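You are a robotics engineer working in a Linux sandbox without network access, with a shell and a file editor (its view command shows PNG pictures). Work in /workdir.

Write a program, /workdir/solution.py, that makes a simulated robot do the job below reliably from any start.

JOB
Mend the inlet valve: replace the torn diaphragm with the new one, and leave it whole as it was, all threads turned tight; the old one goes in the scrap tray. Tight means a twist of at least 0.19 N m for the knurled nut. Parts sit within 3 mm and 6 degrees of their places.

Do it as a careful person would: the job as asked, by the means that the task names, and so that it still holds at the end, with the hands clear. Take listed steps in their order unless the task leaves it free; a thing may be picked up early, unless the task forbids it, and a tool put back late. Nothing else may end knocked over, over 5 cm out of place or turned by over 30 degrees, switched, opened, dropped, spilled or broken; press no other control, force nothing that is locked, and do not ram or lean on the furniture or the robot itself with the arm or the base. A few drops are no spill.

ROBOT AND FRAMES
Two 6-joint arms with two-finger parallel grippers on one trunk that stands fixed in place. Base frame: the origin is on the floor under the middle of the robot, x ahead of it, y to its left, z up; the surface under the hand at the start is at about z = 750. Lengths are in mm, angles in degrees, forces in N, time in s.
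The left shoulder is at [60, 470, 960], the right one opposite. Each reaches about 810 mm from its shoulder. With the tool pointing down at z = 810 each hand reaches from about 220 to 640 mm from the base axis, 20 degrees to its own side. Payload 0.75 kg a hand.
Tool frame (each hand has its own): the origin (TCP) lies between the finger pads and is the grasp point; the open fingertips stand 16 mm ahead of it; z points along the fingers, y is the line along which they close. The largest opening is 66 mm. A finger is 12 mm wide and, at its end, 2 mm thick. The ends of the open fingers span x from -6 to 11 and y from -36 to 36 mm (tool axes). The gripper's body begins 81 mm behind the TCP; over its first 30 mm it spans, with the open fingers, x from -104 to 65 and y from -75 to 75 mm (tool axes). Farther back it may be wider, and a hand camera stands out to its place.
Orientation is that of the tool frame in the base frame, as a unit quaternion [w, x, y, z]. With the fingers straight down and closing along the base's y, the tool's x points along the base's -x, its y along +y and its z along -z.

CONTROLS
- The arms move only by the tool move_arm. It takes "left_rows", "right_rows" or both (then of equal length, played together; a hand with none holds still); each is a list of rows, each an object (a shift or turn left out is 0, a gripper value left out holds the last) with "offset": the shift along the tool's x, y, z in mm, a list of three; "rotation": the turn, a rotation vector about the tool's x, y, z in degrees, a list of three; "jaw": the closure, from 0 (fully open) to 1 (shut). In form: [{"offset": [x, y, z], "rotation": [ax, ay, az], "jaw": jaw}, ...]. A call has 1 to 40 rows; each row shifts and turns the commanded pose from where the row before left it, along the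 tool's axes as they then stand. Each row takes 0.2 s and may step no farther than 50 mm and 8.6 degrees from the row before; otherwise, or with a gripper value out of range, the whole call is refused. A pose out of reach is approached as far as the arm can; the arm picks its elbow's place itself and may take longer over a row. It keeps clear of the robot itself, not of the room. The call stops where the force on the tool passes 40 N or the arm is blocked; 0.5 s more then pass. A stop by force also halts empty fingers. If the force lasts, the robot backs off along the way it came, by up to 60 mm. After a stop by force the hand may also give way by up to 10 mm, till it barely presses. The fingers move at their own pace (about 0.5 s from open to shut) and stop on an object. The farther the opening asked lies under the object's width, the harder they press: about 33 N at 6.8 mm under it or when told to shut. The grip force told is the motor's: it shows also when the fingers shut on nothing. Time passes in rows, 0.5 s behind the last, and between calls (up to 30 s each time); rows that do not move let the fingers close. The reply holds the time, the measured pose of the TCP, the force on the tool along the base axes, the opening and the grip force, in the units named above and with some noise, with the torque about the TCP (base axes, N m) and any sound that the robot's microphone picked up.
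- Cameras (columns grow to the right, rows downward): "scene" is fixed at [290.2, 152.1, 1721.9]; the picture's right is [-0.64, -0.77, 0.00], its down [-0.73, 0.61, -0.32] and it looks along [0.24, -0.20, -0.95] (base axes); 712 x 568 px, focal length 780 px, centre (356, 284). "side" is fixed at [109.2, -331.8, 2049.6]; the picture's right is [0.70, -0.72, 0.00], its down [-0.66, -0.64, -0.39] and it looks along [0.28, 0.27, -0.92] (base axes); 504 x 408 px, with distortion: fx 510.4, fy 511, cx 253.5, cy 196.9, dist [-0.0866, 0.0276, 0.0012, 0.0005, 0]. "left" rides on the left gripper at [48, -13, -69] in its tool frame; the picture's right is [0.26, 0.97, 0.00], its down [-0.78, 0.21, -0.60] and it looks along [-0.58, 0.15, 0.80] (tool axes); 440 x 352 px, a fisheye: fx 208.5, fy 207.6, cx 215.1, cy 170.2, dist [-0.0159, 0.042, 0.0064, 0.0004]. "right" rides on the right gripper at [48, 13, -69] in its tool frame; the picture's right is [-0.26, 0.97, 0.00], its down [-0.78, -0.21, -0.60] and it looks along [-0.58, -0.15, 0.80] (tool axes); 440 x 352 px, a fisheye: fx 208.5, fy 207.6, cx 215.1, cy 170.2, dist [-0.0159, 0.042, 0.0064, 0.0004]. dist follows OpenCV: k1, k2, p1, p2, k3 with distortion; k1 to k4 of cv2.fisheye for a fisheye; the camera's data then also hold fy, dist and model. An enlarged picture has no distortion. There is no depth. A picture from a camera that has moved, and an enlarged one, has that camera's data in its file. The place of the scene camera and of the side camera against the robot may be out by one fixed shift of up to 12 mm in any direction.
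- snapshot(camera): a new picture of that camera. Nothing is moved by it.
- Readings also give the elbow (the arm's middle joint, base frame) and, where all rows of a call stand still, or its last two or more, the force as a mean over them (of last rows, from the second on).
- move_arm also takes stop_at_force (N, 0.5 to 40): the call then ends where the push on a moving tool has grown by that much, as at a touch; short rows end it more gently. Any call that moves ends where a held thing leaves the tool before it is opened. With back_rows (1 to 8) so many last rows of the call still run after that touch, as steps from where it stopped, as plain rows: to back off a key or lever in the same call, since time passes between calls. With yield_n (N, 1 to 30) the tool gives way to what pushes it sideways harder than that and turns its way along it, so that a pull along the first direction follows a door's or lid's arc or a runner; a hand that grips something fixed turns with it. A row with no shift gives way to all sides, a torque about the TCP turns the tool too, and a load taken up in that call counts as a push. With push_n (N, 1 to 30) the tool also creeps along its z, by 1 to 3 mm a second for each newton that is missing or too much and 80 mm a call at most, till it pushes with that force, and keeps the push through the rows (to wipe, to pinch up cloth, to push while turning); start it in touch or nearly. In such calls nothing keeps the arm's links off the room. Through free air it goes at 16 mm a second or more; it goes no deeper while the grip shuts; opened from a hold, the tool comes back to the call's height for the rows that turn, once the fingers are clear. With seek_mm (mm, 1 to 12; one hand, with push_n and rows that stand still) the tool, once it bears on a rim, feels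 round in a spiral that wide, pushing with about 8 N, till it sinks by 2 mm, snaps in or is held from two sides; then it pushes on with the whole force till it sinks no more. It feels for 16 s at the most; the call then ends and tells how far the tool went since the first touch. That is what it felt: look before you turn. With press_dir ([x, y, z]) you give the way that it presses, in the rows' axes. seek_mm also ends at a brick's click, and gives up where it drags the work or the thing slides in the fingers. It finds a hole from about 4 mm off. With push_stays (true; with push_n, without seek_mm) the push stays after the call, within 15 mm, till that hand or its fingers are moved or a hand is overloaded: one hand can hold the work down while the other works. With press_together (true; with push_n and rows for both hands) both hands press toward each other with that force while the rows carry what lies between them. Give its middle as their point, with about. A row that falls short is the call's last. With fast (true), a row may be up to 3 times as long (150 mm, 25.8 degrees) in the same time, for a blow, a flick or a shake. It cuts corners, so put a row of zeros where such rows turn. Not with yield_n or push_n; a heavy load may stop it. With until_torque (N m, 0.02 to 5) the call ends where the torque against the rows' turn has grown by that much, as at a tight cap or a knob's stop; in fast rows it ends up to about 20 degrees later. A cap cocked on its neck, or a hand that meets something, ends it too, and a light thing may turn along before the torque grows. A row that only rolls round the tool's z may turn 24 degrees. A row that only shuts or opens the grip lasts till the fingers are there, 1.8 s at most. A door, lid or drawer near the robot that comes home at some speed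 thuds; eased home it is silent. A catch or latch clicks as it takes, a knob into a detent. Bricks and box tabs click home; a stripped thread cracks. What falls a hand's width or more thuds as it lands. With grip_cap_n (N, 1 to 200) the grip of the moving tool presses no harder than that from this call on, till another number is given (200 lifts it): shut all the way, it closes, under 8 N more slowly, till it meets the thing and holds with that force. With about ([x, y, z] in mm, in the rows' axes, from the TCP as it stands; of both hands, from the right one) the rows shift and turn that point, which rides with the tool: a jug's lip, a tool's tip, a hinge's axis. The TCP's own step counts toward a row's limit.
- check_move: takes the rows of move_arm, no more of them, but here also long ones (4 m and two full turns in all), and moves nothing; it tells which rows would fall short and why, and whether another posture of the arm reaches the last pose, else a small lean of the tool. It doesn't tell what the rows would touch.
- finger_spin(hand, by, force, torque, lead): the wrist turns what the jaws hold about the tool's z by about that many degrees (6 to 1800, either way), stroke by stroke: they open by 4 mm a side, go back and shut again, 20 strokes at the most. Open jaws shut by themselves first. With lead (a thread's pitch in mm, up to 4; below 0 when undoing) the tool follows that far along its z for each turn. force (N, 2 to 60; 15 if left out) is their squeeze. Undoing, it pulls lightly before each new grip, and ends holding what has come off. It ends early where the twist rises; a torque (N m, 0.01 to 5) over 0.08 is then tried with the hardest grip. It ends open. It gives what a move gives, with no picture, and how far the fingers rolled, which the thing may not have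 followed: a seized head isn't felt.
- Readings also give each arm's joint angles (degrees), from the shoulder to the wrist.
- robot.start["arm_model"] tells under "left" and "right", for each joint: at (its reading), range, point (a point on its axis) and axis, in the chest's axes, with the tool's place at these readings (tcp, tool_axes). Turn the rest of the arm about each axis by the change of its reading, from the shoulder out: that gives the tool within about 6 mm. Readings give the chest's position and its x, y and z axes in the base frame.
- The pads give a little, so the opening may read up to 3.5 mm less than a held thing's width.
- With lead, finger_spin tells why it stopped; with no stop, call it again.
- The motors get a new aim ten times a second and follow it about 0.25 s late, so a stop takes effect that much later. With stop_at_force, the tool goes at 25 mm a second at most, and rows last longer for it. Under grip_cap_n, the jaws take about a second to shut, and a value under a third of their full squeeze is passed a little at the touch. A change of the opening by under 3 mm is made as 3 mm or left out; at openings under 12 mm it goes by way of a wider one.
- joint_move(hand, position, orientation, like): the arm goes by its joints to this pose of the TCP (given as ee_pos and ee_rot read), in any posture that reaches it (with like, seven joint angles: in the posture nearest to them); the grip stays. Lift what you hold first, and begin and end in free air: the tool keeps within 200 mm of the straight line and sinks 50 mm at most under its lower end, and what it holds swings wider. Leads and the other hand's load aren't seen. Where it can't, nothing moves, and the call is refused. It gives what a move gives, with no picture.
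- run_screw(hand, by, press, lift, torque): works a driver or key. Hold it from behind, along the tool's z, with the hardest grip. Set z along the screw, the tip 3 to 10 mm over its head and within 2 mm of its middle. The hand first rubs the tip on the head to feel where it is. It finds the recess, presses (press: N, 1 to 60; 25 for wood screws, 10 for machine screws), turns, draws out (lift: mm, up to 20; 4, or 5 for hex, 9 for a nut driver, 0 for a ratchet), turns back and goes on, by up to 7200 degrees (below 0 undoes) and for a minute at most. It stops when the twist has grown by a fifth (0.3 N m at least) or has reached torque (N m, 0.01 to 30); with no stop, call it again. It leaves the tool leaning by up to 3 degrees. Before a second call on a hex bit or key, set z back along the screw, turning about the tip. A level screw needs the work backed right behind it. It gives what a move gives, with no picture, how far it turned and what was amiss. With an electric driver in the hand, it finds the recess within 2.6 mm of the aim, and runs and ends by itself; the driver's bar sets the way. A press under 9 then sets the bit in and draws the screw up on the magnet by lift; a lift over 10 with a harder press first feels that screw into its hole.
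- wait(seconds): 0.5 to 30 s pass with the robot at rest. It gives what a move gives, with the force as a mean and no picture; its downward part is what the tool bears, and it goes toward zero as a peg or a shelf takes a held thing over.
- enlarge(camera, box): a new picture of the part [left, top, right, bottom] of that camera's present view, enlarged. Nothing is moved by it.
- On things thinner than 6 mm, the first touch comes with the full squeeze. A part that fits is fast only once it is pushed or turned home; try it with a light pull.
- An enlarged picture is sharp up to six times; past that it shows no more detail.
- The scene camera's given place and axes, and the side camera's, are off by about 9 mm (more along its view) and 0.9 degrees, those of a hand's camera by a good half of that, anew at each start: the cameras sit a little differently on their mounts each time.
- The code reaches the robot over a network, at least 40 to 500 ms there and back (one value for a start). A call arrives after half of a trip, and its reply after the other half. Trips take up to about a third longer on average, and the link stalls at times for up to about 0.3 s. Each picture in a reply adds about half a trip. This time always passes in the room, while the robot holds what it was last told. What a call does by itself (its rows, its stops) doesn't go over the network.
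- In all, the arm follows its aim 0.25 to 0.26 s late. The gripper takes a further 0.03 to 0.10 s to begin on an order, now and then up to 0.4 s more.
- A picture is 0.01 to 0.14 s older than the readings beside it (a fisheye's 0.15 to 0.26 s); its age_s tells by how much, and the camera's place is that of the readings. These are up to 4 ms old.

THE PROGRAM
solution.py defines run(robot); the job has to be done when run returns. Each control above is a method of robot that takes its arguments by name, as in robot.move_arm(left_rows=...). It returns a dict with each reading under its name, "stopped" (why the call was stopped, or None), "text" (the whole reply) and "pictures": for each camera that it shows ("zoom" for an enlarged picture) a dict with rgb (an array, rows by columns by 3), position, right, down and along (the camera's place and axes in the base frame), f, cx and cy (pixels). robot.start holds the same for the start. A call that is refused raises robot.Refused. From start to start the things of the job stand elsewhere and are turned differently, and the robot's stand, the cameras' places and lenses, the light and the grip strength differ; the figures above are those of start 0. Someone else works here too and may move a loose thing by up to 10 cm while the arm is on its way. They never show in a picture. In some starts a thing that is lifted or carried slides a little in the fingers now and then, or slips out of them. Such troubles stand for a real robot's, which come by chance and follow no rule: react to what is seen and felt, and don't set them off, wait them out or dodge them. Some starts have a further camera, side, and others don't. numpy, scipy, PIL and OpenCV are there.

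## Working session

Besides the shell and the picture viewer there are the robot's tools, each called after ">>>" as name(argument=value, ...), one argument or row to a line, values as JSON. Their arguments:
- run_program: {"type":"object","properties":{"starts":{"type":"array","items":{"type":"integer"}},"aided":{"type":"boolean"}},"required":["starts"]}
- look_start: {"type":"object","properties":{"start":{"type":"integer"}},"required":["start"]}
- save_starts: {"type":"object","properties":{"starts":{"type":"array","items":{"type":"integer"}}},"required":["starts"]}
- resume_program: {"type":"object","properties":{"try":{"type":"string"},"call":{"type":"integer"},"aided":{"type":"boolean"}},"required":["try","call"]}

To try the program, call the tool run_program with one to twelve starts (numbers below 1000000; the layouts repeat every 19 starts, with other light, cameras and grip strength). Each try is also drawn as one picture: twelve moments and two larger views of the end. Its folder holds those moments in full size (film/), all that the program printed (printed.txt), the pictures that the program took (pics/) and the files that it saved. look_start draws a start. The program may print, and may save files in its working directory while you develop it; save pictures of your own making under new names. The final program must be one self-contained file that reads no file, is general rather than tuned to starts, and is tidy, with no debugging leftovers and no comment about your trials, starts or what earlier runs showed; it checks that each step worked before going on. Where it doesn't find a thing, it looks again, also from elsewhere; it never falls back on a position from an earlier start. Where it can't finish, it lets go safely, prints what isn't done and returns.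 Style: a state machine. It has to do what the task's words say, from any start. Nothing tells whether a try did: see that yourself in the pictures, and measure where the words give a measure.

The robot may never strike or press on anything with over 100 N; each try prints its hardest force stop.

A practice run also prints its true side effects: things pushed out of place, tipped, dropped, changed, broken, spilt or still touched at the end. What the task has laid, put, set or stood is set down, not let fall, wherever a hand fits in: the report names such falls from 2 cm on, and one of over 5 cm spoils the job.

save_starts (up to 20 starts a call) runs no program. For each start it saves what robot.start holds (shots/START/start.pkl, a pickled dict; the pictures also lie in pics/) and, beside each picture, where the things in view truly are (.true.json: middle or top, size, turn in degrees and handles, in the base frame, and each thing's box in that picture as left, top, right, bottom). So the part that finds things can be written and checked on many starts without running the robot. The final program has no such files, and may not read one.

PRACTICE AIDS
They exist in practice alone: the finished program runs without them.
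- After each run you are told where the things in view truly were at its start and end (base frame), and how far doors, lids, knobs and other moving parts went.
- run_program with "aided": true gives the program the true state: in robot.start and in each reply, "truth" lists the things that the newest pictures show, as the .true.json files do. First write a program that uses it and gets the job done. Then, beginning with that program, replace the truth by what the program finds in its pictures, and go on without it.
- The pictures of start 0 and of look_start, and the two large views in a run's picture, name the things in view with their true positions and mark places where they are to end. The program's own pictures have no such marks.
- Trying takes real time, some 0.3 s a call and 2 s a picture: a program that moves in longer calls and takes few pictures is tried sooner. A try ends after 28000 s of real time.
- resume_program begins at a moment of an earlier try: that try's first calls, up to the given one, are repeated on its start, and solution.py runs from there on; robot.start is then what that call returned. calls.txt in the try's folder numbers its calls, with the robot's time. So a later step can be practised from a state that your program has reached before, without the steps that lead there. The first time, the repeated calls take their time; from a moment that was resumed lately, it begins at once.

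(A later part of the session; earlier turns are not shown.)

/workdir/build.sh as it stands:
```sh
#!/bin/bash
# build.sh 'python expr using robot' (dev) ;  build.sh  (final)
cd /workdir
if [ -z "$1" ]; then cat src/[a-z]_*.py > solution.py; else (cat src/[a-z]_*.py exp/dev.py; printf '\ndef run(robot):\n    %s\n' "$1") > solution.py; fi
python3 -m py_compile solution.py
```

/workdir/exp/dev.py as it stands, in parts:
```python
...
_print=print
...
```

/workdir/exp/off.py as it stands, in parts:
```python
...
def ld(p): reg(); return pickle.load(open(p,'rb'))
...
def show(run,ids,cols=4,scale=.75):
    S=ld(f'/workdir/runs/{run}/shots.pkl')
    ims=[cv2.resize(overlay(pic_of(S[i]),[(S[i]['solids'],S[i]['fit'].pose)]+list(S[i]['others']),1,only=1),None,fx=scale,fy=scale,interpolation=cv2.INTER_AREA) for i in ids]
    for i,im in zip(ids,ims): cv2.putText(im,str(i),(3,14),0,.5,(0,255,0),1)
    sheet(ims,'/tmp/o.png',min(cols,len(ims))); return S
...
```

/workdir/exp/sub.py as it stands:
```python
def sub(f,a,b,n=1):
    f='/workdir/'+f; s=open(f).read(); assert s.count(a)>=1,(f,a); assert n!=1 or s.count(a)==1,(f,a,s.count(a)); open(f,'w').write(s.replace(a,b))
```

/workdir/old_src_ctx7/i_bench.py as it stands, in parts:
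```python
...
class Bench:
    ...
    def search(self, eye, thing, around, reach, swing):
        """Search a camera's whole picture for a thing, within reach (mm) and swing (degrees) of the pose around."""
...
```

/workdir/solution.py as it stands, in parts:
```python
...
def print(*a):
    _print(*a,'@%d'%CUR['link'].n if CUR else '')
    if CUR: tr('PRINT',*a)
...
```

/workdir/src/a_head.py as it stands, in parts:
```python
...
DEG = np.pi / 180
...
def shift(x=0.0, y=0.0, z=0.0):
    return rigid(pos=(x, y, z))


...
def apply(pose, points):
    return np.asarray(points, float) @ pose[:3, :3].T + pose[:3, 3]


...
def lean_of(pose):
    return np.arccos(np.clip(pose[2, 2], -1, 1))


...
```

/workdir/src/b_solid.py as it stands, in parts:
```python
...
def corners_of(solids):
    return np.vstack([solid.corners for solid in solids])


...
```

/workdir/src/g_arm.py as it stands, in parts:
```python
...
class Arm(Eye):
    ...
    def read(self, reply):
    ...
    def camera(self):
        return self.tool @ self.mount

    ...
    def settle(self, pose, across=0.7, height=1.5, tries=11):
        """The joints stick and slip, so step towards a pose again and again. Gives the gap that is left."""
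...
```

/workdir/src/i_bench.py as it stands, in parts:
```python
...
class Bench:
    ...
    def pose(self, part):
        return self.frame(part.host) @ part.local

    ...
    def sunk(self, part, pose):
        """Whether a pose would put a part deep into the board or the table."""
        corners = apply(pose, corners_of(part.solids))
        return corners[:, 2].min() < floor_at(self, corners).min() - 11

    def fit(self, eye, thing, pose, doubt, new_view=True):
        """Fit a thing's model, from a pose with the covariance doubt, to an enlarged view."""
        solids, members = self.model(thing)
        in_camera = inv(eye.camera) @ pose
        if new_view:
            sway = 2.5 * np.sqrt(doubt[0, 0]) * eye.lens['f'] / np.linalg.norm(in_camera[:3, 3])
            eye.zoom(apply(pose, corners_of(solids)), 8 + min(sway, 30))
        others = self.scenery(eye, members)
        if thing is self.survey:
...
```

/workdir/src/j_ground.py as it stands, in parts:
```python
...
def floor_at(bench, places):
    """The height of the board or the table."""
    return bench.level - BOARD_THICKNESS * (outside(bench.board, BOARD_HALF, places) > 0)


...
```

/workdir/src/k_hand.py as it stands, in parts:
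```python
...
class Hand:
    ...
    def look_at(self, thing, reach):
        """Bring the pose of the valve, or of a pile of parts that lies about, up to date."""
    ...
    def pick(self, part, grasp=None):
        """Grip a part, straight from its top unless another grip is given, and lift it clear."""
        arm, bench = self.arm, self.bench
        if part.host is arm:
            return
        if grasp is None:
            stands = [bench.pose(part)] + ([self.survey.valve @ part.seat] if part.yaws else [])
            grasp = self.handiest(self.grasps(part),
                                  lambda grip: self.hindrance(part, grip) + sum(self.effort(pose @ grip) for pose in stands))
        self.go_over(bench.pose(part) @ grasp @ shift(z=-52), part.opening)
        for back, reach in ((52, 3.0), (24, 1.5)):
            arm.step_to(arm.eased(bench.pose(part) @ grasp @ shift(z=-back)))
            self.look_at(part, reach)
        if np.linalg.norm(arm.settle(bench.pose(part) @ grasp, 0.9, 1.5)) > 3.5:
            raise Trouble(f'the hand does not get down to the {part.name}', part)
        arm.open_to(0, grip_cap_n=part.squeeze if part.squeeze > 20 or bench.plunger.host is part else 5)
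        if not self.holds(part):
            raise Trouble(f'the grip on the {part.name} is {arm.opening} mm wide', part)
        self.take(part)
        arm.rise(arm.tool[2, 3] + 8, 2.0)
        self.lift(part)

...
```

```bash
cd /workdir && grep "see#" runs/069_start108/trace.txt | awk '$1>=796 && $1<=883' | cut -c1-120; cat src/c_models.py | head -60; python3 -W ignore - <<'EOF'
exec(open('/workdir/exp/off.py').read())
S=ld('/workdir/runs/069_start108/shots.pkl')
ids=[i for i,s in enumerate(S) if 796<=s['call']<=883 and s['tag']=='plunger']
show('069_start108',ids[:4],4,.8)
EOF
```

```text
 796   see#29 r new diaphragm 0.77 n249 [-0.7 -0.  -0.4 -0.2  0.4  0. ]
 800   see#30 r plunger 0.65 n112 [ 2.6  1.1 -1.8  0.1  0.  -0.1]
 802   see#31 r plunger 0.78 n142 [ 1.4 -0.1 -0.9 -0.1 -0.  -0. ]
 815   see#32 r valve 0.87 n130 [-0.6  0.  -0.9 -0.5 -0.1  0. ]
 875   see#33 r new diaphragm 0.74 n234 [ 0.2 -0.3 -0.1 -0.  -0.3 -0. ]
 879   see#34 r plunger 0.80 n136 [-0.1 -0.6 -1.2  0.  -0.1 -0. ]
 881   see#35 r plunger 0.73 n137 [-1.   0.3 -0.4 -0.1 -0.  -0. ]


# ---------------------------------------------------------------- the things and the gripper
# A part's origin is the middle of its foot, the board's that of its top.
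# The valve's x runs along its studs to the hose barb, and the coil's socket stands out on the side of -y.

STUD = 38.0
STUD_TOP = 114.0
THREAD = 6.0   # a nut comes free this high over its seat; it climbs 1 mm a turn
PLUG = shift(y=-35.1)
ALONG_X = shift(z=25) @ turn(y=90 * DEG)

BODY = [
    block('green', 150.3, 96.1, 0, 13, 2.5, 3.3),
    block('white', 96.4, 56.5, 33, 40.8, 2.8),
    block('white', 96, 56, 13, 33, 2.8, fit=False),
    cylinder('white', 8, 48, 76, at=ALONG_X, fit=False),
    cylinder('brass', 13, -60, -48, at=ALONG_X, fit=False),
    cylinder('brass', 6, -72, -60, at=ALONG_X, fit=False),
] + [round_body('steel', [(3, 42), (3, STUD_TOP - 1.2), (2, STUD_TOP)], at=shift(x), sides=16, fit=False)
     for x in (-STUD, STUD)]
PLUNGER = [cylinder('steel', 6, 0, 26.5), cylinder('steel', 3, 26.5, 33)]
SPRING = [cylinder('copper', 5.85, 0, 12)]
BONNET = [block('black', 96.1, 50.1, 0, 7, 4.2), cylinder('black', 10, 7, 62, fit=False)]
RING = [cylinder('brass', 19, 0, 9), disc('any', 10.3, 9, fit=False)]
COIL = [
    cylinder('red', 20.55, 0, 29.5),
    block('red', 22, 34.1, 0.4, 11.5, at=shift(y=-27.05)),
    block('white', 20, 13, 11.5, 30.65, 1.2, 0.3, at=PLUG),
    disc('brass', 2, 30.65, at=PLUG @ shift(-4.5), sides=16),
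    disc('brass', 2, 30.65, at=PLUG @ shift(4.5), sides=16),
]
YOKE = [block('steel', 99.9, 30, 0, 7.8, 5, 0.3), disc('black', 11.45, 7.8)]
NUT = [round_body('brass', [(11.9, 0), (12.38, 0.45), (12.38, 12.8), (11.9, 13.25)])]
TRAY_HALF = np.array([55.0, 42.5])
TRAY = [block('tray', 110, 85, 0, 22, 6)]
TRAY_FLOOR = [block('tray', 130, 105, 0, 4)]
BOARD_HALF = np.array([310.0, 115.0])
BOARD_THICKNESS = 9.0
BOARD = [block('wood', *2 * BOARD_HALF, -BOARD_THICKNESS, 0)]
TABLE_TOP = 750.0
TABLE = [block('table', 800, 1400, -20, 0, at=shift(x=550))]
STAND_EDGE = 186.0   # the plate that bears the arms overhangs the table this far
STAND = [block('any', 2 * STAND_EDGE, 1140, 795, 833)]


def diaphragm_solids(stuff):
    return [cylinder(stuff, 19, 0.5, 4), cylinder(stuff, 9, 4, 21.6, creases=True), disc('black', 6.5, 21.6)]


def finger_solids(opening, fit=False):
    """Both fingers in the tool's frame. Each level: z, the far and the near x, and the faces' offsets."""
    levels = [(16.4, -2.05, 7.95, 0, 1.0, 1.5), (-43.6, -22.7, 18.1, 5.7, 21, 33)]
    return [Solid('finger', [[(far, side * (opening / 2 + inner), z), (near, side * (opening / 2 + inner), z),
                              (near, side * (opening / 2 + near_back), z), (far, side * (opening / 2 + far_back), z)]
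                             for z, far, near, inner, far_back, near_back in levels], fit=fit) for side in (-1, 1)]
```

View /tmp/o.png

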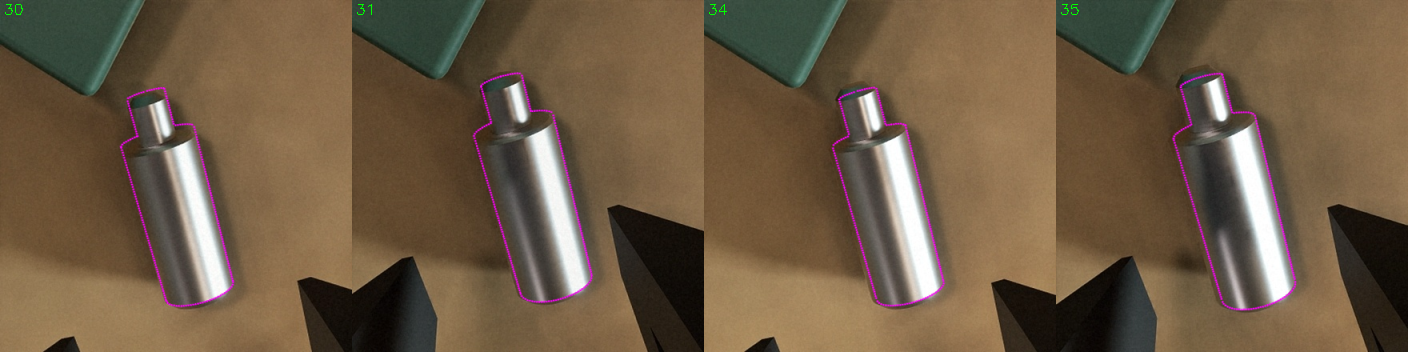

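```bash
cd /workdir && python3 - <<'EOF'
exec(open('exp/sub.py').read())
sub('src/i_bench.py',"""        return corners[:, 2].min() < floor_at(self, corners).min() - 11

""","""        return corners[:, 2].min() < floor_at(self, corners).min() - 11

    def bed(self, part, eye):
        \"\"\"Move a part that was seen at about the floor's height along the line of sight till it lies on that.\"\"\"
        corners = apply(part.local, corners_of(part.solids))
        floors, foot, ray = floor_at(self, corners), corners[:, 2].min(), eye.camera[:3, 3] - corners.mean(0)
        if foot < floors.max() + 7:
            part.local = shift(*ray * (np.clip(foot, floors.min() - 1, floors.max() + 1) - foot) / ray[2]) @ part.local

""")
sub('src/k_hand.py',"""            self.look_at(part, reach)
        if np.linalg.norm(arm.settle(bench.pose(part) @ grasp, 0.9, 1.5)) > 3.5:""","""            self.look_at(part, reach)
        if part.host is None and lean_of(part.local) > 20 * DEG:
            bench.bed(part, arm)
        if np.linalg.norm(arm.settle(bench.pose(part) @ grasp, 0.9, 1.5)) > 3.5:""")
EOF
cat > exp/floorerr.py <<'EOF'
exec(open('/workdir/exp/off.py').read())
import re
# how far above the believed floor the tool stops when it sets things down
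for d in sorted(glob.glob('/workdir/runs/064_start*')):
    L=open(d+'/trace.txt').read().splitlines(); out=[]; n=None
    for l in L:
        if 'SET_DOWN' in l: n=[]
        elif n is not None and 'sink left' in l: n.append((float(l.split()[3]),float(l.split()[-1])))
        elif n and 'jaw' in l: out.append('%.1f'%(n[-1][0]-(2,4.5,8,12)[min(len(n),4)-1])); n=None
    _print(d[-3:],' '.join(out))
EOF
python3 -W ignore exp/floorerr.py
```

```text
158 -0.6 -0.8 -1.2 -0.3 -0.7 0.6 1.0
159 1.1 -0.8 -1.1 -0.7 1.7 1.4 1.8
160 0.7 -0.4 -0.3 0.0 5.1 0.6 0.8 2.5
161 -0.3 -0.2 -0.9 -1.2 -0.8 -0.2 1.3
162 1.2 0.7 0.3 0.2 1.3 1.8
163 0.6 2.2 1.5 0.8 1.4 0.2 -0.7
164 -0.5 -0.4 -0.5 -0.1 -0.4 -2.1 -2.1
165 0.9 0.7 0.9 0.6 -0.5 -1.8 -0.3
166 0.7
167 -1.9 -0.1 0.9 -0.5 0.5 1.9 1.3 -0.9
168 0.5 -0.5 0.3 -0.8 -0.7 0.1 0.8 -2.0
169 0.8 0.8 0.4 0.8 0.3 -0.2 -0.7
```

```bash
cd /workdir && ./build.sh "drive(load(robot,'/workdir/runs/068_start108/s0653_move_plunger.pkl'),'run_nuts_down')"
```

```text
(no output)
```

>>> resume_program(
  try="068_start108",
  call=653,
  aided=true,
)

```text
start 108: the program ran to its end; ended at 2235 s after 640 calls; force stops 0; side effects: none; picture: runs/070_start108/film.png
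truly, at the start (base frame, mm): inlet valve body middle [492.0, -106.0, 816.0], turned -116.0 degrees; new diaphragm middle [487.0, -376.0, 770.0], turned 169.0 degrees; valve bonnet middle [492.0, -106.0, 832.0], turned -116.0 degrees; spacer ring middle [492.0, -106.0, 819.0], turned -116.0 degrees; solenoid coil middle [481.0, -101.0, 839.0], turned -116.0 degrees; yoke plate middle [492.0, -106.0, 857.0], turned -116.0 degrees; coil plug middle [460.0, -90.0, 842.0], turned -116.0 degrees; knurled nut middle [508.0, -72.0, 869.0], turned -116.0 degrees; knurled nut middle [475.0, -140.0, 869.0], turned -116.0 degrees; inlet scrap top [448.0, 85.0, 763.0], turned -90.0 degrees; scrap tray middle [448.0, 85.0, 770.0], turned -90.0 degrees; inlet valve parts board middle [507.0, -130.0, 754.0], turned -90.0 degrees
truly, at the end (base frame, mm): inlet valve body middle [464.0, -128.0, 816.0], turned -115.0 degrees; return spring middle [465.0, -127.0, 835.0], turned 64.0 degrees; valve bonnet middle [465.0, -128.0, 832.0], turned -115.0 degrees; spacer ring middle [465.0, -129.0, 819.0], turned -115.0 degrees; solenoid coil middle [455.0, -123.0, 839.0], turned -115.0 degrees; yoke plate middle [465.0, -128.0, 858.0], turned -115.0 degrees; coil plug middle [434.0, -113.0, 842.0], turned -115.0 degrees; knurled nut middle [447.0, -307.0, 766.0], turned -24.0 degrees; knurled nut middle [348.0, -321.0, 757.0], turned -20.0 degrees; torn diaphragm middle [297.0, -34.0, 761.0], turned -119.0 degrees; inlet scrap top [447.0, 84.0, 763.0], turned -90.0 degrees; inlet valve parts board middle [506.0, -131.0, 754.0], turned -90.0 degrees; scrap tray middle [447.0, 84.0, 770.0], turned -90.0 degrees; inlet valve leaflet middle [810.0, -20.0, 883.0], turned -85.0 degrees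; green shorts middle [702.0, 378.0, 781.0], its own corners (two of the hem, then the upper outer ends) [[743.0, 425.0, 751.0], [636.0, 405.0, 751.0], [624.0, 394.0, 784.0], [699.0, 484.0, 752.0]], the middle of its top edge [622.0, 344.0, 807.0], 22% lying open
move_plunger: something has slipped out of the right hand @666
move_plunger: the new diaphragm is not where it was @679
The plunger shows nowhere; it will be felt for where it came from. @863
move_plunger: the plunger is not where it was @915
move_plunger: the plunger is not where it was set down @990
```

```bash
cd /workdir && ./build.sh && cat > exp/unused.py <<'EOF'
import ast,collections,re
src=open('/workdir/solution.py').read(); t=ast.parse(src)
words=collections.Counter(re.findall(r'[A-Za-z_]\w*',src))
for n in ast.walk(t):
    if isinstance(n,(ast.FunctionDef,ast.ClassDef)) and words[n.name]<2 and n.name!='run': print('unused def',n.name)
    if isinstance(n,ast.FunctionDef):
        st={x.id for x in ast.walk(n) if isinstance(x,ast.Name) and isinstance(x.ctx,ast.Store)}|{a.arg for a in n.args.args}
        ld={x.id for x in ast.walk(n) if isinstance(x,ast.Name) and isinstance(x.ctx,ast.Load)}
        for v in st-ld-{'_','self'}: print('unused local',n.name,v)
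for n in t.body:
    if isinstance(n,ast.Assign):
        for x in ast.walk(n):
            if isinstance(x,ast.Name) and isinstance(x.ctx,ast.Store) and words[x.id]<2: print('unused const',x.id)
    if isinstance(n,ast.Import):
        for a in n.names:
            if words[a.asname or a.name]<2: print('unused import',a.name)
attrs=collections.Counter(x.attr for x in ast.walk(t) if isinstance(x,ast.Attribute) and isinstance(x.ctx,ast.Load))
for x in ast.walk(t):
    if isinstance(x,ast.Attribute) and isinstance(x.ctx,ast.Store) and not attrs[x.attr]: print('unused attr',x.attr)
print(len(src.splitlines()),'lines; longest',max(map(len,src.splitlines())))
print([l for l in src.splitlines() if re.search(r'open\(|pickle|truth|\brun \d|start \d',l)])
EOF
python3 exp/unused.py; cp solution.py final_071.py; rm -rf old_src_071; cp -r src old_src_071
```

```text
unused local note_pose picture
2525 lines; longest 130
['    def is_open(self, place):', '        return [patch.mean(0) for patch in patches if len(patch) > 5 and self.is_open(patch.mean(0))]', '                if len(places) < most and self.ground.is_open(place) and all(apart(place, other) > 30 for other in places):']
```

>>> run_program(
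  starts=[170,171,172,173,174,175,176,177,178,179,180,181],
)

```text
start 170: the program ran to its end; ended at 3040 s after 1873 calls; force stops 0; side effects: none; picture: runs/071_start170/film.png
truly, at the start (base frame, mm): inlet valve body middle [462.0, -31.0, 816.0], turned -72.0 degrees; new diaphragm middle [461.0, -263.0, 770.0], turned -175.0 degrees; valve bonnet middle [462.0, -31.0, 832.0], turned -72.0 degrees; spacer ring middle [462.0, -31.0, 819.0], turned -72.0 degrees; solenoid coil middle [451.0, -34.0, 839.0], turned -72.0 degrees; yoke plate middle [462.0, -31.0, 857.0], turned -72.0 degrees; coil plug middle [428.0, -41.0, 842.0], turned -72.0 degrees; knurled nut middle [450.0, 6.0, 869.0], turned -72.0 degrees; knurled nut middle [473.0, -67.0, 869.0], turned -72.0 degrees; inlet scrap top [401.0, 191.0, 763.0], turned -90.0 degrees; scrap tray middle [401.0, 191.0, 770.0], turned -90.0 degrees; inlet valve parts board middle [461.0, -24.0, 754.0], turned -90.0 degrees
truly, at the end (base frame, mm): inlet valve body middle [424.0, -67.0, 816.0], turned -66.0 degrees; new diaphragm middle [424.0, -67.0, 800.0], turned -74.0 degrees; valve bonnet middle [424.0, -66.0, 832.0], turned -66.0 degrees; spacer ring middle [424.0, -66.0, 819.0], turned -66.0 degrees; solenoid coil middle [413.0, -71.0, 839.0], turned -65.0 degrees; yoke plate middle [438.0, -103.0, 835.0], turned -80.0 degrees; coil plug middle [392.0, -81.0, 842.0], turned -65.0 degrees; knurled nut middle [384.0, -244.0, 766.0], turned 34.0 degrees; knurled nut middle [515.0, -386.0, 757.0], turned 4.0 degrees; torn diaphragm middle [283.0, 41.0, 761.0], turned -120.0 degrees; inlet scrap top [400.0, 190.0, 763.0], turned -90.0 degrees; scrap tray middle [400.0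, 190.0, 770.0], turned -90.0 degrees; teal napkin middle [619.0, -506.0, 769.0], its own corners [[691.0, -514.0, 752.0], [665.0, -587.0, 751.0], [624.0, -536.0, 799.0], [642.0, -422.0, 751.0]], 26% lying open; green shorts middle [702.0, 478.0, 781.0], its own corners (two of the hem, then the upper outer ends) [[743.0, 525.0, 751.0], [636.0, 505.0, 751.0], [624.0, 494.0, 784.0], [699.0, 584.0, 752.0]], the middle of its top edge [622.0, 444.0, 807.0], 22% lying open
build_up: something has slipped out of the right hand
The yoke shows nowhere; it will be felt for where it came from.
build_up: the yoke is not where it was
The yoke shows nowhere; it will be felt for where it came from.
build_up: the yoke is not where it was
The yoke shows nowhere; it will be felt for where it came from.
build_up: the yoke is not where it was
The yoke shows nowhere; it will be felt for where it came from.
build_up: the yoke is not where it was
The yoke shows nowhere; it will be felt for where it came from.
build_up: the yoke is not where it was
The yoke shows nowhere; it will be felt for where it came from.
build_up: the yoke is not where it was
The yoke shows nowhere; it will be felt for where it came from.
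build_up: the yoke is not where it was
Not done: the yoke is not fitted; the nuts are not tightened; the torn diaphragm is not in the scrap tray; build_up was given up.

start 171: the program ran to its end; ended at 1288 s after 966 calls; force stops 0; side effects: none; picture: runs/071_start171/film.png
truly, at the start (base frame, mm): inlet valve body middle [527.0, -127.0, 816.0], turned -110.0 degrees; new diaphragm middle [475.0, -358.0, 770.0], turned -3.0 degrees; valve bonnet middle [527.0, -127.0, 832.0], turned -110.0 degrees; solenoid coil middle [516.0, -123.0, 839.0], turned -110.0 degrees; yoke plate middle [527.0, -127.0, 857.0], turned -110.0 degrees; coil plug middle [494.0, -114.0, 842.0], turned -110.0 degrees; knurled nut middle [540.0, -91.0, 869.0], turned -110.0 degrees; knurled nut middle [514.0, -162.0, 869.0], turned -110.0 degrees; inlet scrap top [448.0, 134.0, 763.0], turned -89.0 degrees; scrap tray middle [448.0, 134.0, 770.0], turned -89.0 degrees; inlet valve parts board middle [510.0, -80.0, 754.0], turned -89.0 degrees
truly, at the end (base frame, mm): inlet valve body middle [527.0, -130.0, 816.0], turned -112.0 degrees; new diaphragm middle [527.0, -130.0, 800.0], turned 51.0 degrees; valve bonnet middle [527.0, -130.0, 832.0], turned -112.0 degrees; solenoid coil middle [516.0, -125.0, 839.0], turned -112.0 degrees; yoke plate middle [527.0, -130.0, 857.0], turned -112.0 degrees; coil plug middle [495.0, -116.0, 842.0], turned -112.0 degrees; knurled nut middle [542.0, -95.0, 869.0], turned 141.0 degrees; knurled nut middle [513.0, -165.0, 869.0], turned 98.0 degrees; torn diaphragm middle [447.0, 134.0, 774.0], turned -117.0 degrees; inlet scrap top [447.0, 134.0, 763.0], turned -89.0 degrees; scrap tray middle [447.0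, 134.0, 770.0], turned -89.0 degrees; teal napkin middle [619.0, -556.0, 769.0], its own corners [[691.0, -564.0, 752.0], [665.0, -637.0, 751.0], [624.0, -586.0, 799.0], [642.0, -472.0, 751.0]], 26% lying open; green shorts middle [702.0, 428.0, 781.0], its own corners (two of the hem, then the upper outer ends) [[743.0, 475.0, 751.0], [636.0, 455.0, 751.0], [624.0, 444.0, 784.0], [699.0, 534.0, 752.0]], the middle of its top edge [622.0, 394.0, 807.0], 22% lying open
The valve is mended, its nuts took 0.33 and 0.36 N m, and the torn diaphragm lies in the scrap tray.

start 172: the program ran to its end; ended at 1771 s after 1191 calls; force stops 0; side effects: none; picture: runs/071_start172/film.png
truly, at the start (base frame, mm): inlet valve body middle [471.0, -135.0, 816.0], turned -67.0 degrees; new diaphragm middle [463.0, -333.0, 770.0], turned -37.0 degrees; valve bonnet middle [471.0, -135.0, 832.0], turned -67.0 degrees; spacer ring middle [471.0, -135.0, 819.0], turned -67.0 degrees; solenoid coil middle [460.0, -139.0, 839.0], turned -67.0 degrees; yoke plate middle [471.0, -135.0, 857.0], turned -67.0 degrees; coil plug middle [439.0, -149.0, 842.0], turned -67.0 degrees; knurled nut middle [456.0, -100.0, 869.0], turned -67.0 degrees; knurled nut middle [486.0, -170.0, 869.0], turned -67.0 degrees; inlet scrap top [417.0, 141.0, 763.0], turned -86.0 degrees; scrap tray middle [417.0, 141.0, 770.0], turned -86.0 degrees; inlet valve parts board middle [491.0, -70.0, 754.0], turned -86.0 degrees
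truly, at the end (base frame, mm): inlet valve body middle [461.0, -136.0, 816.0], turned -63.0 degrees; new diaphragm middle [462.0, -136.0, 800.0], turned -89.0 degrees; valve bonnet middle [462.0, -136.0, 832.0], turned -63.0 degrees; spacer ring middle [461.0, -137.0, 819.0], turned -64.0 degrees; solenoid coil middle [452.0, -142.0, 839.0], turned -64.0 degrees; yoke plate middle [462.0, -136.0, 857.0], turned -63.0 degrees; coil plug middle [431.0, -152.0, 842.0], turned -64.0 degrees; knurled nut middle [444.0, -102.0, 869.0], turned -161.0 degrees; knurled nut middle [479.0, -169.0, 869.0], turned -165.0 degrees; torn diaphragm middle [422.0, 138.0, 774.0], turned 63.0 degrees; inlet scrap top [417.0, 141.0, 763.0], turned -86.0 degrees; teal napkin middle [619.0, -506.0, 769.0], its own corners [[691.0, -514.0, 752.0], [665.0, -587.0, 751.0], [624.0, -536.0, 799.0], [642.0, -422.0, 751.0]], 26% lying open; scrap tray middle [417.0, 141.0, 770.0], turned -86.0 degrees; green shorts middle [702.0, 478.0, 781.0], its own corners (two of the hem, then the upper outer ends) [[743.0, 525.0, 751.0], [636.0, 505.0, 751.0], [624.0, 494.0, 784.0], [699.0, 584.0, 752.0]], the middle of its top edge [622.0, 444.0, 807.0], 22% lying open
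strip: something has slipped out of the right hand
strip: the grip on the bonnet is 0.0 mm wide
build_up: the spacer ring is not where it was
run_nuts_down: the knurled nut is not where it was
The valve is mended, its nuts took 0.35 and 0.36 N m, and the torn diaphragm lies in the scrap tray.

start 173: the program ran to its end; ended at 2102 s after 1271 calls; force stops 6, the hardest at 40 N; side effects: none; picture: runs/071_start173/film.png
truly, at the start (base frame, mm): inlet valve body middle [471.0, -48.0, 816.0], turned -44.0 degrees; new diaphragm middle [473.0, -227.0, 770.0], turned 163.0 degrees; valve bonnet middle [471.0, -48.0, 832.0], turned -44.0 degrees; spacer ring middle [471.0, -48.0, 819.0], turned -44.0 degrees; solenoid coil middle [463.0, -57.0, 839.0], turned -44.0 degrees; yoke plate middle [471.0, -48.0, 857.0], turned -44.0 degrees; coil plug middle [447.0, -73.0, 842.0], turned -44.0 degrees; knurled nut middle [444.0, -22.0, 869.0], turned -44.0 degrees; knurled nut middle [499.0, -75.0, 869.0], turned -44.0 degrees; inlet scrap top [410.0, 187.0, 763.0], turned -88.0 degrees; inlet valve parts board middle [476.0, -27.0, 754.0], turned -88.0 degrees; scrap tray middle [410.0, 187.0, 770.0], turned -88.0 degrees
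truly, at the end (base frame, mm): inlet valve body middle [463.0, -40.0, 816.0], turned -31.0 degrees; new diaphragm middle [463.0, -39.0, 800.0], turned 115.0 degrees; valve bonnet middle [463.0, -39.0, 832.0], turned -31.0 degrees; spacer ring middle [463.0, -39.0, 819.0], turned -31.0 degrees; solenoid coil middle [456.0, -48.0, 839.0], turned -32.0 degrees; yoke plate middle [463.0, -39.0, 857.0], turned -31.0 degrees; coil plug middle [444.0, -68.0, 842.0], turned -32.0 degrees; knurled nut middle [431.0, -20.0, 869.0], turned -136.0 degrees; knurled nut middle [496.0, -59.0, 869.0], turned -150.0 degrees; inlet scrap top [410.0, 186.0, 763.0], turned -88.0 degrees; scrap tray middle [410.0, 186.0, 770.0], turned -88.0 degrees; teal napkin middle [619.0, -506.0, 769.0], its own corners [[691.0, -514.0, 752.0], [665.0, -587.0, 751.0], [624.0, -536.0, 799.0], [642.0, -422.0, 751.0]], 26% lying open; green shorts middle [702.0, 478.0, 781.0], its own corners (two of the hem, then the upper outer ends) [[743.0, 525.0, 751.0], [636.0, 505.0, 751.0], [624.0, 494.0, 784.0], [699.0, 584.0, 752.0]], the middle of its top edge [622.0, 444.0, 807.0], 22% lying open
The valve is mended, its nuts took 0.31 and 0.36 N m, and the torn diaphragm lies in the scrap tray.

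start 174: the program ran to its end; ended at 1388 s after 878 calls; force stops 0; side effects: none; picture: runs/071_start174/film.png
truly, at the start (base frame, mm): inlet valve body middle [486.0, -199.0, 816.0], turned -98.0 degrees; new diaphragm middle [536.0, -370.0, 770.0], turned 50.0 degrees; valve bonnet middle [486.0, -199.0, 832.0], turned -98.0 degrees; spacer ring middle [486.0, -199.0, 819.0], turned -98.0 degrees; solenoid coil middle [475.0, -197.0, 839.0], turned -98.0 degrees; yoke plate middle [486.0, -199.0, 857.0], turned -98.0 degrees; coil plug middle [451.0, -194.0, 842.0], turned -98.0 degrees; knurled nut middle [491.0, -161.0, 869.0], turned -98.0 degrees; knurled nut middle [481.0, -236.0, 869.0], turned -98.0 degrees; inlet scrap top [443.0, 84.0, 763.0], turned -87.0 degrees; scrap tray middle [443.0, 84.0, 770.0], turned -87.0 degrees; inlet valve parts board middle [514.0, -128.0, 754.0], turned -87.0 degrees; teal napkin middle [670.0, -555.0, 769.0], its own corners [[741.0, -563.0, 752.0], [715.0, -637.0, 751.0], [674.0, -586.0, 799.0], [692.0, -472.0, 751.0]], 26% lying open
truly, at the end (base frame, mm): inlet valve body middle [481.0, -195.0, 816.0], turned -93.0 degrees; new diaphragm middle [481.0, -195.0, 800.0], turned 123.0 degrees; valve bonnet middle [481.0, -196.0, 832.0], turned -93.0 degrees; spacer ring middle [482.0, -196.0, 819.0], turned -93.0 degrees; solenoid coil middle [470.0, -195.0, 839.0], turned -93.0 degrees; yoke plate middle [481.0, -195.0, 857.0], turned -93.0 degrees; coil plug middle [447.0, -194.0, 842.0], turned -93.0 degrees; knurled nut middle [483.0, -157.0, 869.0], turned 119.0 degrees; knurled nut middle [479.0, -233.0, 869.0], turned 163.0 degrees; torn diaphragm middle [444.0,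 85.0, 774.0], turned -117.0 degrees; inlet scrap top [444.0, 84.0, 763.0], turned -87.0 degrees; teal napkin middle [670.0, -555.0, 769.0], its own corners [[741.0, -563.0, 752.0], [715.0, -637.0, 751.0], [674.0, -586.0, 799.0], [692.0, -472.0, 751.0]], 26% lying open; inlet valve parts board middle [515.0, -128.0, 754.0], turned -87.0 degrees; scrap tray middle [444.0, 84.0, 770.0], turned -87.0 degrees
The valve is mended, its nuts took 0.41 and 0.25 N m, and the torn diaphragm lies in the scrap tray.

start 175: the program ran to its end; ended at 1631 s after 917 calls; force stops 0; side effects: none; picture: runs/071_start175/film.png
truly, at the start (base frame, mm): inlet valve body middle [428.0, -96.0, 816.0], turned -89.0 degrees; new diaphragm middle [411.0, -233.0, 770.0], turned -100.0 degrees; valve bonnet middle [428.0, -96.0, 832.0], turned -89.0 degrees; spacer ring middle [428.0, -96.0, 819.0], turned -89.0 degrees; solenoid coil middle [416.0, -96.0, 839.0], turned -89.0 degrees; yoke plate middle [428.0, -96.0, 857.0], turned -89.0 degrees; coil plug middle [393.0, -97.0, 842.0], turned -89.0 degrees; knurled nut middle [427.0, -58.0, 869.0], turned -89.0 degrees; knurled nut middle [429.0, -134.0, 869.0], turned -89.0 degrees; inlet scrap top [435.0, 186.0, 763.0], turned -100.0 degrees; scrap tray middle [435.0, 186.0, 770.0], turned -100.0 degrees; inlet valve parts board middle [456.0, -36.0, 754.0], turned -100.0 degrees; inlet valve leaflet middle [758.0, 107.0, 883.0], turned -96.0 degrees
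truly, at the end (base frame, mm): inlet valve body middle [425.0, -93.0, 816.0], turned -86.0 degrees; new diaphragm middle [426.0, -93.0, 800.0], turned 8.0 degrees; valve bonnet middle [426.0, -92.0, 832.0], turned -86.0 degrees; spacer ring middle [427.0, -92.0, 819.0], turned -87.0 degrees; solenoid coil middle [414.0, -93.0, 839.0], turned -86.0 degrees; yoke plate middle [426.0, -92.0, 857.0], turned -86.0 degrees; coil plug middle [391.0, -95.0, 842.0], turned -86.0 degrees; knurled nut middle [423.0, -55.0, 869.0], turned -175.0 degrees; knurled nut middle [428.0, -131.0, 869.0], turned 150.0 degrees; torn diaphragm middle [437.0, 187.0, 774.0], turned -69.0 degrees; inlet scrap top [435.0, 187.0, 763.0], turned -100.0 degrees; scrap tray middle [435.0, 187.0, 770.0], turned -100.0 degrees; teal napkin middle [619.0, -506.0, 769.0], its own corners [[691.0, -514.0, 752.0], [665.0, -587.0, 751.0], [624.0, -536.0, 799.0], [642.0, -422.0, 751.0]], 26% lying open; green shorts middle [702.0, 478.0, 781.0], its own corners (two of the hem, then the upper outer ends) [[743.0, 525.0, 751.0], [636.0, 505.0, 751.0], [624.0, 494.0, 784.0], [699.0, 584.0, 752.0]], the middle of its top edge [622.0, 444.0, 807.0], 22% lying open
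The valve is mended, its nuts took 0.28 and 0.33 N m, and the torn diaphragm lies in the scrap tray.

start 176: the program ran to its end; ended at 1349 s after 861 calls; force stops 0; side effects: none; picture: runs/071_start176/film.png
truly, at the start (base frame, mm): inlet valve body middle [448.0, -82.0, 816.0], turned -87.0 degrees; new diaphragm middle [418.0, -215.0, 770.0], turned -129.0 degrees; valve bonnet middle [448.0, -82.0, 832.0], turned -87.0 degrees; spacer ring middle [448.0, -82.0, 819.0], turned -87.0 degrees; solenoid coil middle [437.0, -83.0, 839.0], turned -87.0 degrees; yoke plate middle [448.0, -82.0, 857.0], turned -87.0 degrees; coil plug middle [413.0, -84.0, 842.0], turned -87.0 degrees; knurled nut middle [446.0, -44.0, 869.0], turned -87.0 degrees; knurled nut middle [450.0, -120.0, 869.0], turned -87.0 degrees; inlet scrap top [435.0, 162.0, 763.0], turned -97.0 degrees; scrap tray middle [435.0, 162.0, 770.0], turned -97.0 degrees; inlet valve parts board middle [470.0, -58.0, 754.0], turned -97.0 degrees
truly, at the end (base frame, mm): inlet valve body middle [436.0, -84.0, 816.0], turned -84.0 degrees; new diaphragm middle [436.0, -84.0, 800.0], turned 7.0 degrees; valve bonnet middle [436.0, -84.0, 832.0], turned -84.0 degrees; spacer ring middle [436.0, -83.0, 819.0], turned -85.0 degrees; solenoid coil middle [425.0, -85.0, 839.0], turned -84.0 degrees; yoke plate middle [437.0, -84.0, 857.0], turned -84.0 degrees; coil plug middle [402.0, -87.0, 842.0], turned -84.0 degrees; knurled nut middle [433.0, -47.0, 869.0], turned -178.0 degrees; knurled nut middle [440.0, -122.0, 869.0], turned 150.0 degrees; torn diaphragm middle [436.0, 163.0, 774.0], turned -67.0 degrees; inlet scrap top [435.0, 162.0, 763.0], turned -97.0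 degrees; scrap tray middle [435.0, 162.0, 770.0], turned -97.0 degrees; teal napkin middle [620.0, -505.0, 769.0], its own corners [[691.0, -513.0, 752.0], [665.0, -587.0, 751.0], [624.0, -536.0, 799.0], [642.0, -422.0, 751.0]], 26% lying open; green shorts middle [702.0, 479.0, 781.0], its own corners (two of the hem, then the upper outer ends) [[742.0, 525.0, 751.0], [636.0, 506.0, 751.0], [624.0, 494.0, 784.0], [699.0, 584.0, 752.0]], the middle of its top edge [622.0, 444.0, 807.0], 22% lying open
The valve is mended, its nuts took 0.35 and 0.34 N m, and the torn diaphragm lies in the scrap tray.

start 177: the program ran to its end; ended at 1352 s after 917 calls; force stops 0; side effects: none; picture: runs/071_start177/film.png
truly, at the start (base frame, mm): inlet valve body middle [491.0, -140.0, 816.0], turned -83.0 degrees; new diaphragm middle [421.0, -267.0, 770.0], turned -145.0 degrees; valve bonnet middle [491.0, -140.0, 832.0], turned -83.0 degrees; spacer ring middle [491.0, -140.0, 819.0], turned -83.0 degrees; solenoid coil middle [480.0, -141.0, 839.0], turned -83.0 degrees; yoke plate middle [491.0, -140.0, 857.0], turned -83.0 degrees; coil plug middle [456.0, -144.0, 842.0], turned -83.0 degrees; knurled nut middle [486.0, -102.0, 869.0], turned -83.0 degrees; knurled nut middle [496.0, -178.0, 869.0], turned -83.0 degrees; inlet scrap top [463.0, 113.0, 763.0], turned -96.0 degrees; scrap tray middle [463.0, 113.0, 770.0], turned -96.0 degrees; inlet valve parts board middle [498.0, -108.0, 754.0], turned -96.0 degrees; teal napkin middle [619.0, -556.0, 769.0], its own corners [[691.0, -564.0, 752.0], [665.0, -637.0, 751.0], [624.0, -586.0, 799.0], [642.0, -472.0, 751.0]], 26% lying open
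truly, at the end (base frame, mm): inlet valve body middle [487.0, -138.0, 816.0], turned -80.0 degrees; new diaphragm middle [488.0, -138.0, 800.0], turned -1.0 degrees; valve bonnet middle [487.0, -139.0, 832.0], turned -80.0 degrees; spacer ring middle [488.0, -139.0, 819.0], turned -80.0 degrees; solenoid coil middle [476.0, -141.0, 839.0], turned -80.0 degrees; yoke plate middle [488.0, -139.0, 857.0], turned -80.0 degrees; coil plug middle [453.0, -145.0, 842.0], turned -80.0 degrees; knurled nut middle [481.0, -101.0, 869.0], turned 176.0 degrees; knurled nut middle [494.0, -175.0, 869.0], turned 136.0 degrees; torn diaphragm middle [466.0, 112.0, 774.0], turned -126.0 degrees; inlet scrap top [463.0, 113.0, 763.0], turned -96.0 degrees; teal napkin middle [619.0, -556.0, 769.0], its own corners [[691.0, -564.0, 752.0], [665.0, -637.0, 751.0], [624.0, -586.0, 799.0], [642.0, -472.0, 751.0]], 26% lying open; scrap tray middle [463.0, 113.0, 770.0], turned -96.0 degrees; inlet valve parts board middle [499.0, -107.0, 754.0], turned -96.0 degrees; green shorts middle [702.0, 428.0, 781.0], its own corners (two of the hem, then the upper outer ends) [[743.0, 475.0, 751.0], [636.0, 455.0, 751.0], [624.0, 444.0, 784.0], [699.0, 534.0, 752.0]], the middle of its top edge [622.0, 394.0, 807.0], 22% lying open
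build_up: the yoke is not where it was
The valve is mended, its nuts took 0.37 and 0.47 N m, and the torn diaphragm lies in the scrap tray.

start 178: the program ran to its end; ended at 1493 s after 1062 calls; force stops 0; side effects: none; picture: runs/071_start178/film.png
truly, at the start (base frame, mm): inlet valve body middle [457.0, 55.0, 816.0], turned -91.0 degrees; new diaphragm middle [411.0, -187.0, 770.0], turned 10.0 degrees; valve bonnet middle [457.0, 55.0, 832.0], turned -91.0 degrees; spacer ring middle [457.0, 55.0, 819.0], turned -91.0 degrees; solenoid coil middle [446.0, 55.0, 839.0], turned -91.0 degrees; yoke plate middle [457.0, 55.0, 857.0], turned -91.0 degrees; coil plug middle [422.0, 56.0, 842.0], turned -91.0 degrees; knurled nut middle [458.0, 93.0, 869.0], turned -91.0 degrees; knurled nut middle [457.0, 17.0, 869.0], turned -91.0 degrees; inlet scrap top [423.0, 244.0, 763.0], turned -93.0 degrees; inlet valve parts board middle [470.0, 25.0, 754.0], turned -93.0 degrees; scrap tray middle [423.0, 244.0, 770.0], turned -93.0 degrees
truly, at the end (base frame, mm): inlet valve body middle [454.0, 60.0, 816.0], turned -89.0 degrees; new diaphragm middle [453.0, 60.0, 800.0], turned -1.0 degrees; return spring middle [454.0, 60.0, 835.0], turned -104.0 degrees; valve bonnet middle [454.0, 60.0, 832.0], turned -89.0 degrees; spacer ring middle [454.0, 60.0, 819.0], turned -89.0 degrees; solenoid coil middle [443.0, 60.0, 839.0], turned -89.0 degrees; yoke plate middle [454.0, 60.0, 857.0], turned -89.0 degrees; coil plug middle [420.0, 60.0, 842.0], turned -89.0 degrees; knurled nut middle [453.0, 98.0, 869.0], turned 152.0 degrees; knurled nut middle [454.0, 22.0, 869.0], turned 156.0 degrees; torn diaphragm middle [427.0,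 242.0, 774.0], turned -3.0 degrees; inlet scrap top [423.0, 244.0, 763.0], turned -93.0 degrees; scrap tray middle [423.0, 244.0, 770.0], turned -93.0 degrees; teal napkin middle [619.0, -456.0, 769.0], its own corners [[691.0, -464.0, 752.0], [665.0, -537.0, 751.0], [624.0, -486.0, 799.0], [642.0, -372.0, 751.0]], 26% lying open; green shorts middle [702.0, 528.0, 781.0], its own corners (two of the hem, then the upper outer ends) [[743.0, 575.0, 751.0], [636.0, 555.0, 751.0], [624.0, 544.0, 784.0], [699.0, 634.0, 752.0]], the middle of its top edge [622.0, 494.0, 807.0], 22% lying open
check_spring: the spring is not on the plunger
The valve is mended, its nuts took 0.27 and 0.41 N m, and the torn diaphragm lies in the scrap tray.

start 179: the program ran to its end; ended at 1640 s after 941 calls; force stops 0; side effects: none; picture: runs/071_start179/film.png
truly, at the start (base frame, mm): inlet valve body middle [567.0, -200.0, 816.0], turned -128.0 degrees; new diaphragm middle [435.0, -279.0, 767.0], turned -160.0 degrees; valve bonnet middle [567.0, -200.0, 832.0], turned -128.0 degrees; solenoid coil middle [558.0, -193.0, 839.0], turned -128.0 degrees; yoke plate middle [567.0, -200.0, 857.0], turned -128.0 degrees; coil plug middle [539.0, -178.0, 842.0], turned -128.0 degrees; knurled nut middle [590.0, -170.0, 869.0], turned -128.0 degrees; knurled nut middle [544.0, -230.0, 869.0], turned -128.0 degrees; inlet scrap top [500.0, 85.0, 763.0], turned -90.0 degrees; scrap tray middle [500.0, 85.0, 770.0], turned -90.0 degrees; inlet valve parts board middle [560.0, -130.0, 754.0], turned -90.0 degrees
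truly, at the end (base frame, mm): inlet valve body middle [565.0, -202.0, 816.0], turned -128.0 degrees; new diaphragm middle [566.0, -201.0, 800.0], turned -127.0 degrees; valve bonnet middle [566.0, -201.0, 832.0], turned -128.0 degrees; solenoid coil middle [557.0, -195.0, 839.0], turned -128.0 degrees; yoke plate middle [565.0, -202.0, 857.0], turned -128.0 degrees; coil plug middle [539.0, -180.0, 842.0], turned -128.0 degrees; knurled nut middle [588.0, -171.0, 869.0], turned 145.0 degrees; knurled nut middle [542.0, -232.0, 869.0], turned 104.0 degrees; torn diaphragm middle [501.0, 85.0, 774.0], turned -90.0 degrees; inlet scrap top [500.0, 85.0, 763.0], turned -90.0 degrees
The valve is mended, its nuts took 0.33 and 0.37 N m, and the torn diaphragm lies in the scrap tray.

start 180: the program ran to its end; ended at 1574 s after 986 calls; force stops 0; side effects: none; picture: runs/071_start180/film.png
truly, at the start (base frame, mm): inlet valve body middle [469.0, 47.0, 816.0], turned -75.0 degrees; new diaphragm middle [482.0, -122.0, 770.0], turned -99.0 degrees; valve bonnet middle [469.0, 47.0, 832.0], turned -75.0 degrees; spacer ring middle [469.0, 47.0, 819.0], turned -75.0 degrees; solenoid coil middle [458.0, 44.0, 839.0], turned -75.0 degrees; yoke plate middle [469.0, 47.0, 857.0], turned -75.0 degrees; coil plug middle [435.0, 38.0, 842.0], turned -75.0 degrees; knurled nut middle [459.0, 84.0, 869.0], turned -75.0 degrees; knurled nut middle [479.0, 11.0, 869.0], turned -75.0 degrees; inlet scrap top [459.0, 272.0, 763.0], turned -96.0 degrees; scrap tray middle [459.0, 272.0, 770.0], turned -96.0 degrees; inlet valve parts board middle [498.0, 52.0, 754.0], turned -96.0 degrees; inlet valve leaflet middle [793.0, 183.0, 883.0],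 turned -86.0 degrees
truly, at the end (base frame, mm): inlet valve body middle [466.0, 48.0, 816.0], turned -74.0 degrees; new diaphragm middle [467.0, 48.0, 800.0], turned -99.0 degrees; valve bonnet middle [467.0, 49.0, 832.0], turned -74.0 degrees; spacer ring middle [467.0, 49.0, 819.0], turned -73.0 degrees; solenoid coil middle [456.0, 46.0, 839.0], turned -74.0 degrees; yoke plate middle [467.0, 49.0, 857.0], turned -74.0 degrees; coil plug middle [434.0, 40.0, 842.0], turned -74.0 degrees; knurled nut middle [456.0, 85.0, 869.0], turned -170.0 degrees; knurled nut middle [477.0, 12.0, 869.0], turned 143.0 degrees; torn diaphragm middle [458.0, 275.0, 774.0], turned -6.0 degrees; inlet scrap top [459.0, 273.0, 763.0], turned -96.0 degrees; scrap tray middle [459.0, 273.0, 770.0], turned -96.0 degrees; teal napkin middle [619.0, -406.0, 769.0], its own corners [[691.0, -414.0, 752.0], [665.0, -487.0, 751.0], [624.0, -436.0, 799.0], [642.0, -322.0, 751.0]], 26% lying open
The valve is mended, its nuts took 0.38 and 0.37 N m, and the torn diaphragm lies in the scrap tray.

start 181: the program ran to its end; ended at 1522 s after 1088 calls; force stops 0; side effects: none; picture: runs/071_start181/film.png
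truly, at the start (base frame, mm): inlet valve body middle [438.0, -17.0, 816.0], turned -96.0 degrees; new diaphragm middle [453.0, -206.0, 770.0], turned 138.0 degrees; valve bonnet middle [438.0, -17.0, 832.0], turned -96.0 degrees; solenoid coil middle [427.0, -16.0, 839.0], turned -96.0 degrees; yoke plate middle [438.0, -17.0, 857.0], turned -96.0 degrees; coil plug middle [404.0, -13.0, 842.0], turned -96.0 degrees; knurled nut middle [442.0, 21.0, 869.0], turned -96.0 degrees; knurled nut middle [434.0, -55.0, 869.0], turned -96.0 degrees; inlet scrap top [417.0, 146.0, 763.0], turned -92.0 degrees; scrap tray middle [417.0, 146.0, 770.0], turned -92.0 degrees; inlet valve parts board middle [471.0, -71.0, 754.0], turned -92.0 degrees
truly, at the end (base frame, mm): inlet valve body middle [436.0, -18.0, 816.0], turned -97.0 degrees; new diaphragm middle [436.0, -18.0, 800.0], turned -159.0 degrees; valve bonnet middle [435.0, -19.0, 832.0], turned -97.0 degrees; spacer ring middle [436.0, -19.0, 819.0], turned -97.0 degrees; solenoid coil middle [424.0, -18.0, 839.0], turned -97.0 degrees; yoke plate middle [436.0, -19.0, 857.0], turned -97.0 degrees; coil plug middle [400.0, -15.0, 842.0], turned -97.0 degrees; knurled nut middle [441.0, 19.0, 869.0], turned 139.0 degrees; knurled nut middle [431.0, -56.0, 869.0], turned 129.0 degrees; torn diaphragm middle [416.0, 145.0, 774.0], turned -34.0 degrees; inlet scrap top [417.0, 145.0, 763.0], turned -92.0 degrees; teal napkin middle [619.0, -506.0, 769.0], its own corners [[691.0, -514.0, 752.0], [665.0, -587.0, 751.0], [624.0, -536.0, 799.0], [642.0, -422.0, 751.0]], 26% lying open; scrap tray middle [417.0, 145.0, 770.0], turned -92.0 degrees; green shorts middle [702.0, 478.0, 781.0], its own corners (two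 of the hem, then the upper outer ends) [[743.0, 525.0, 751.0], [636.0, 505.0, 751.0], [624.0, 494.0, 784.0], [699.0, 584.0, 752.0]], the middle of its top edge [622.0, 444.0, 807.0], 22% lying open
strip: the grip on the bonnet is 10.7 mm wide
build_up: the spacer ring is not where it was
The valve is mended, its nuts took 0.44 and 0.39 N m, and the torn diaphragm lies in the scrap tray.
```

```bash
cd /workdir; ls runs/071_start170 runs/071_start170/film; ls runs/071_start170/pics | wc -l; grep -n -i "left the tool\|stopped" runs/071_start170/calls.txt | cut -c1-200 | head; sed -n 1,3p runs/071_start170/calls.txt | cut -c1-200; cat exp/pics.py; grep -n -i "stopped" runs/071_start173/calls.txt | cut -c1-200 | head
```

```text
runs/071_start170:
calls.txt
film
film.png
pics
printed.txt
solution.py

runs/071_start170/film:
00_0s.png
01_73s.png
02_165s.png
03_257s.png
04_493s.png
05_749s.png
06_1029s.png
07_1412s.png
08_1930s.png
09_2257s.png
10_2645s.png
11_3040s.png
1308
1 0.8 s joint_move
2 3.4 s move_arm
3 4.2 s joint_move
import sys,glob,cv2,numpy as np
run,scale,cols=sys.argv[1],float(sys.argv[2]),int(sys.argv[3]); ims=[]
for n in sys.argv[4:]:
    f=glob.glob(f'/workdir/runs/{run}/pics/{int(n):03d}_*.png')[0]; im=cv2.resize(cv2.imread(f),None,fx=scale,fy=scale,interpolation=cv2.INTER_AREA); cv2.putText(im,n,(3,14),0,.5,(0,255,0),1); ims.append(im)
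h=max(i.shape[0] for i in ims); w=max(i.shape[1] for i in ims); o=np.zeros((-(-len(ims)//cols)*h,cols*w,3),np.uint8)
for k,i in enumerate(ims): o[k//cols*h:k//cols*h+i.shape[0],k%cols*w:k%cols*w+i.shape[1]]=i
cv2.imwrite('/tmp/o.png',o)
```

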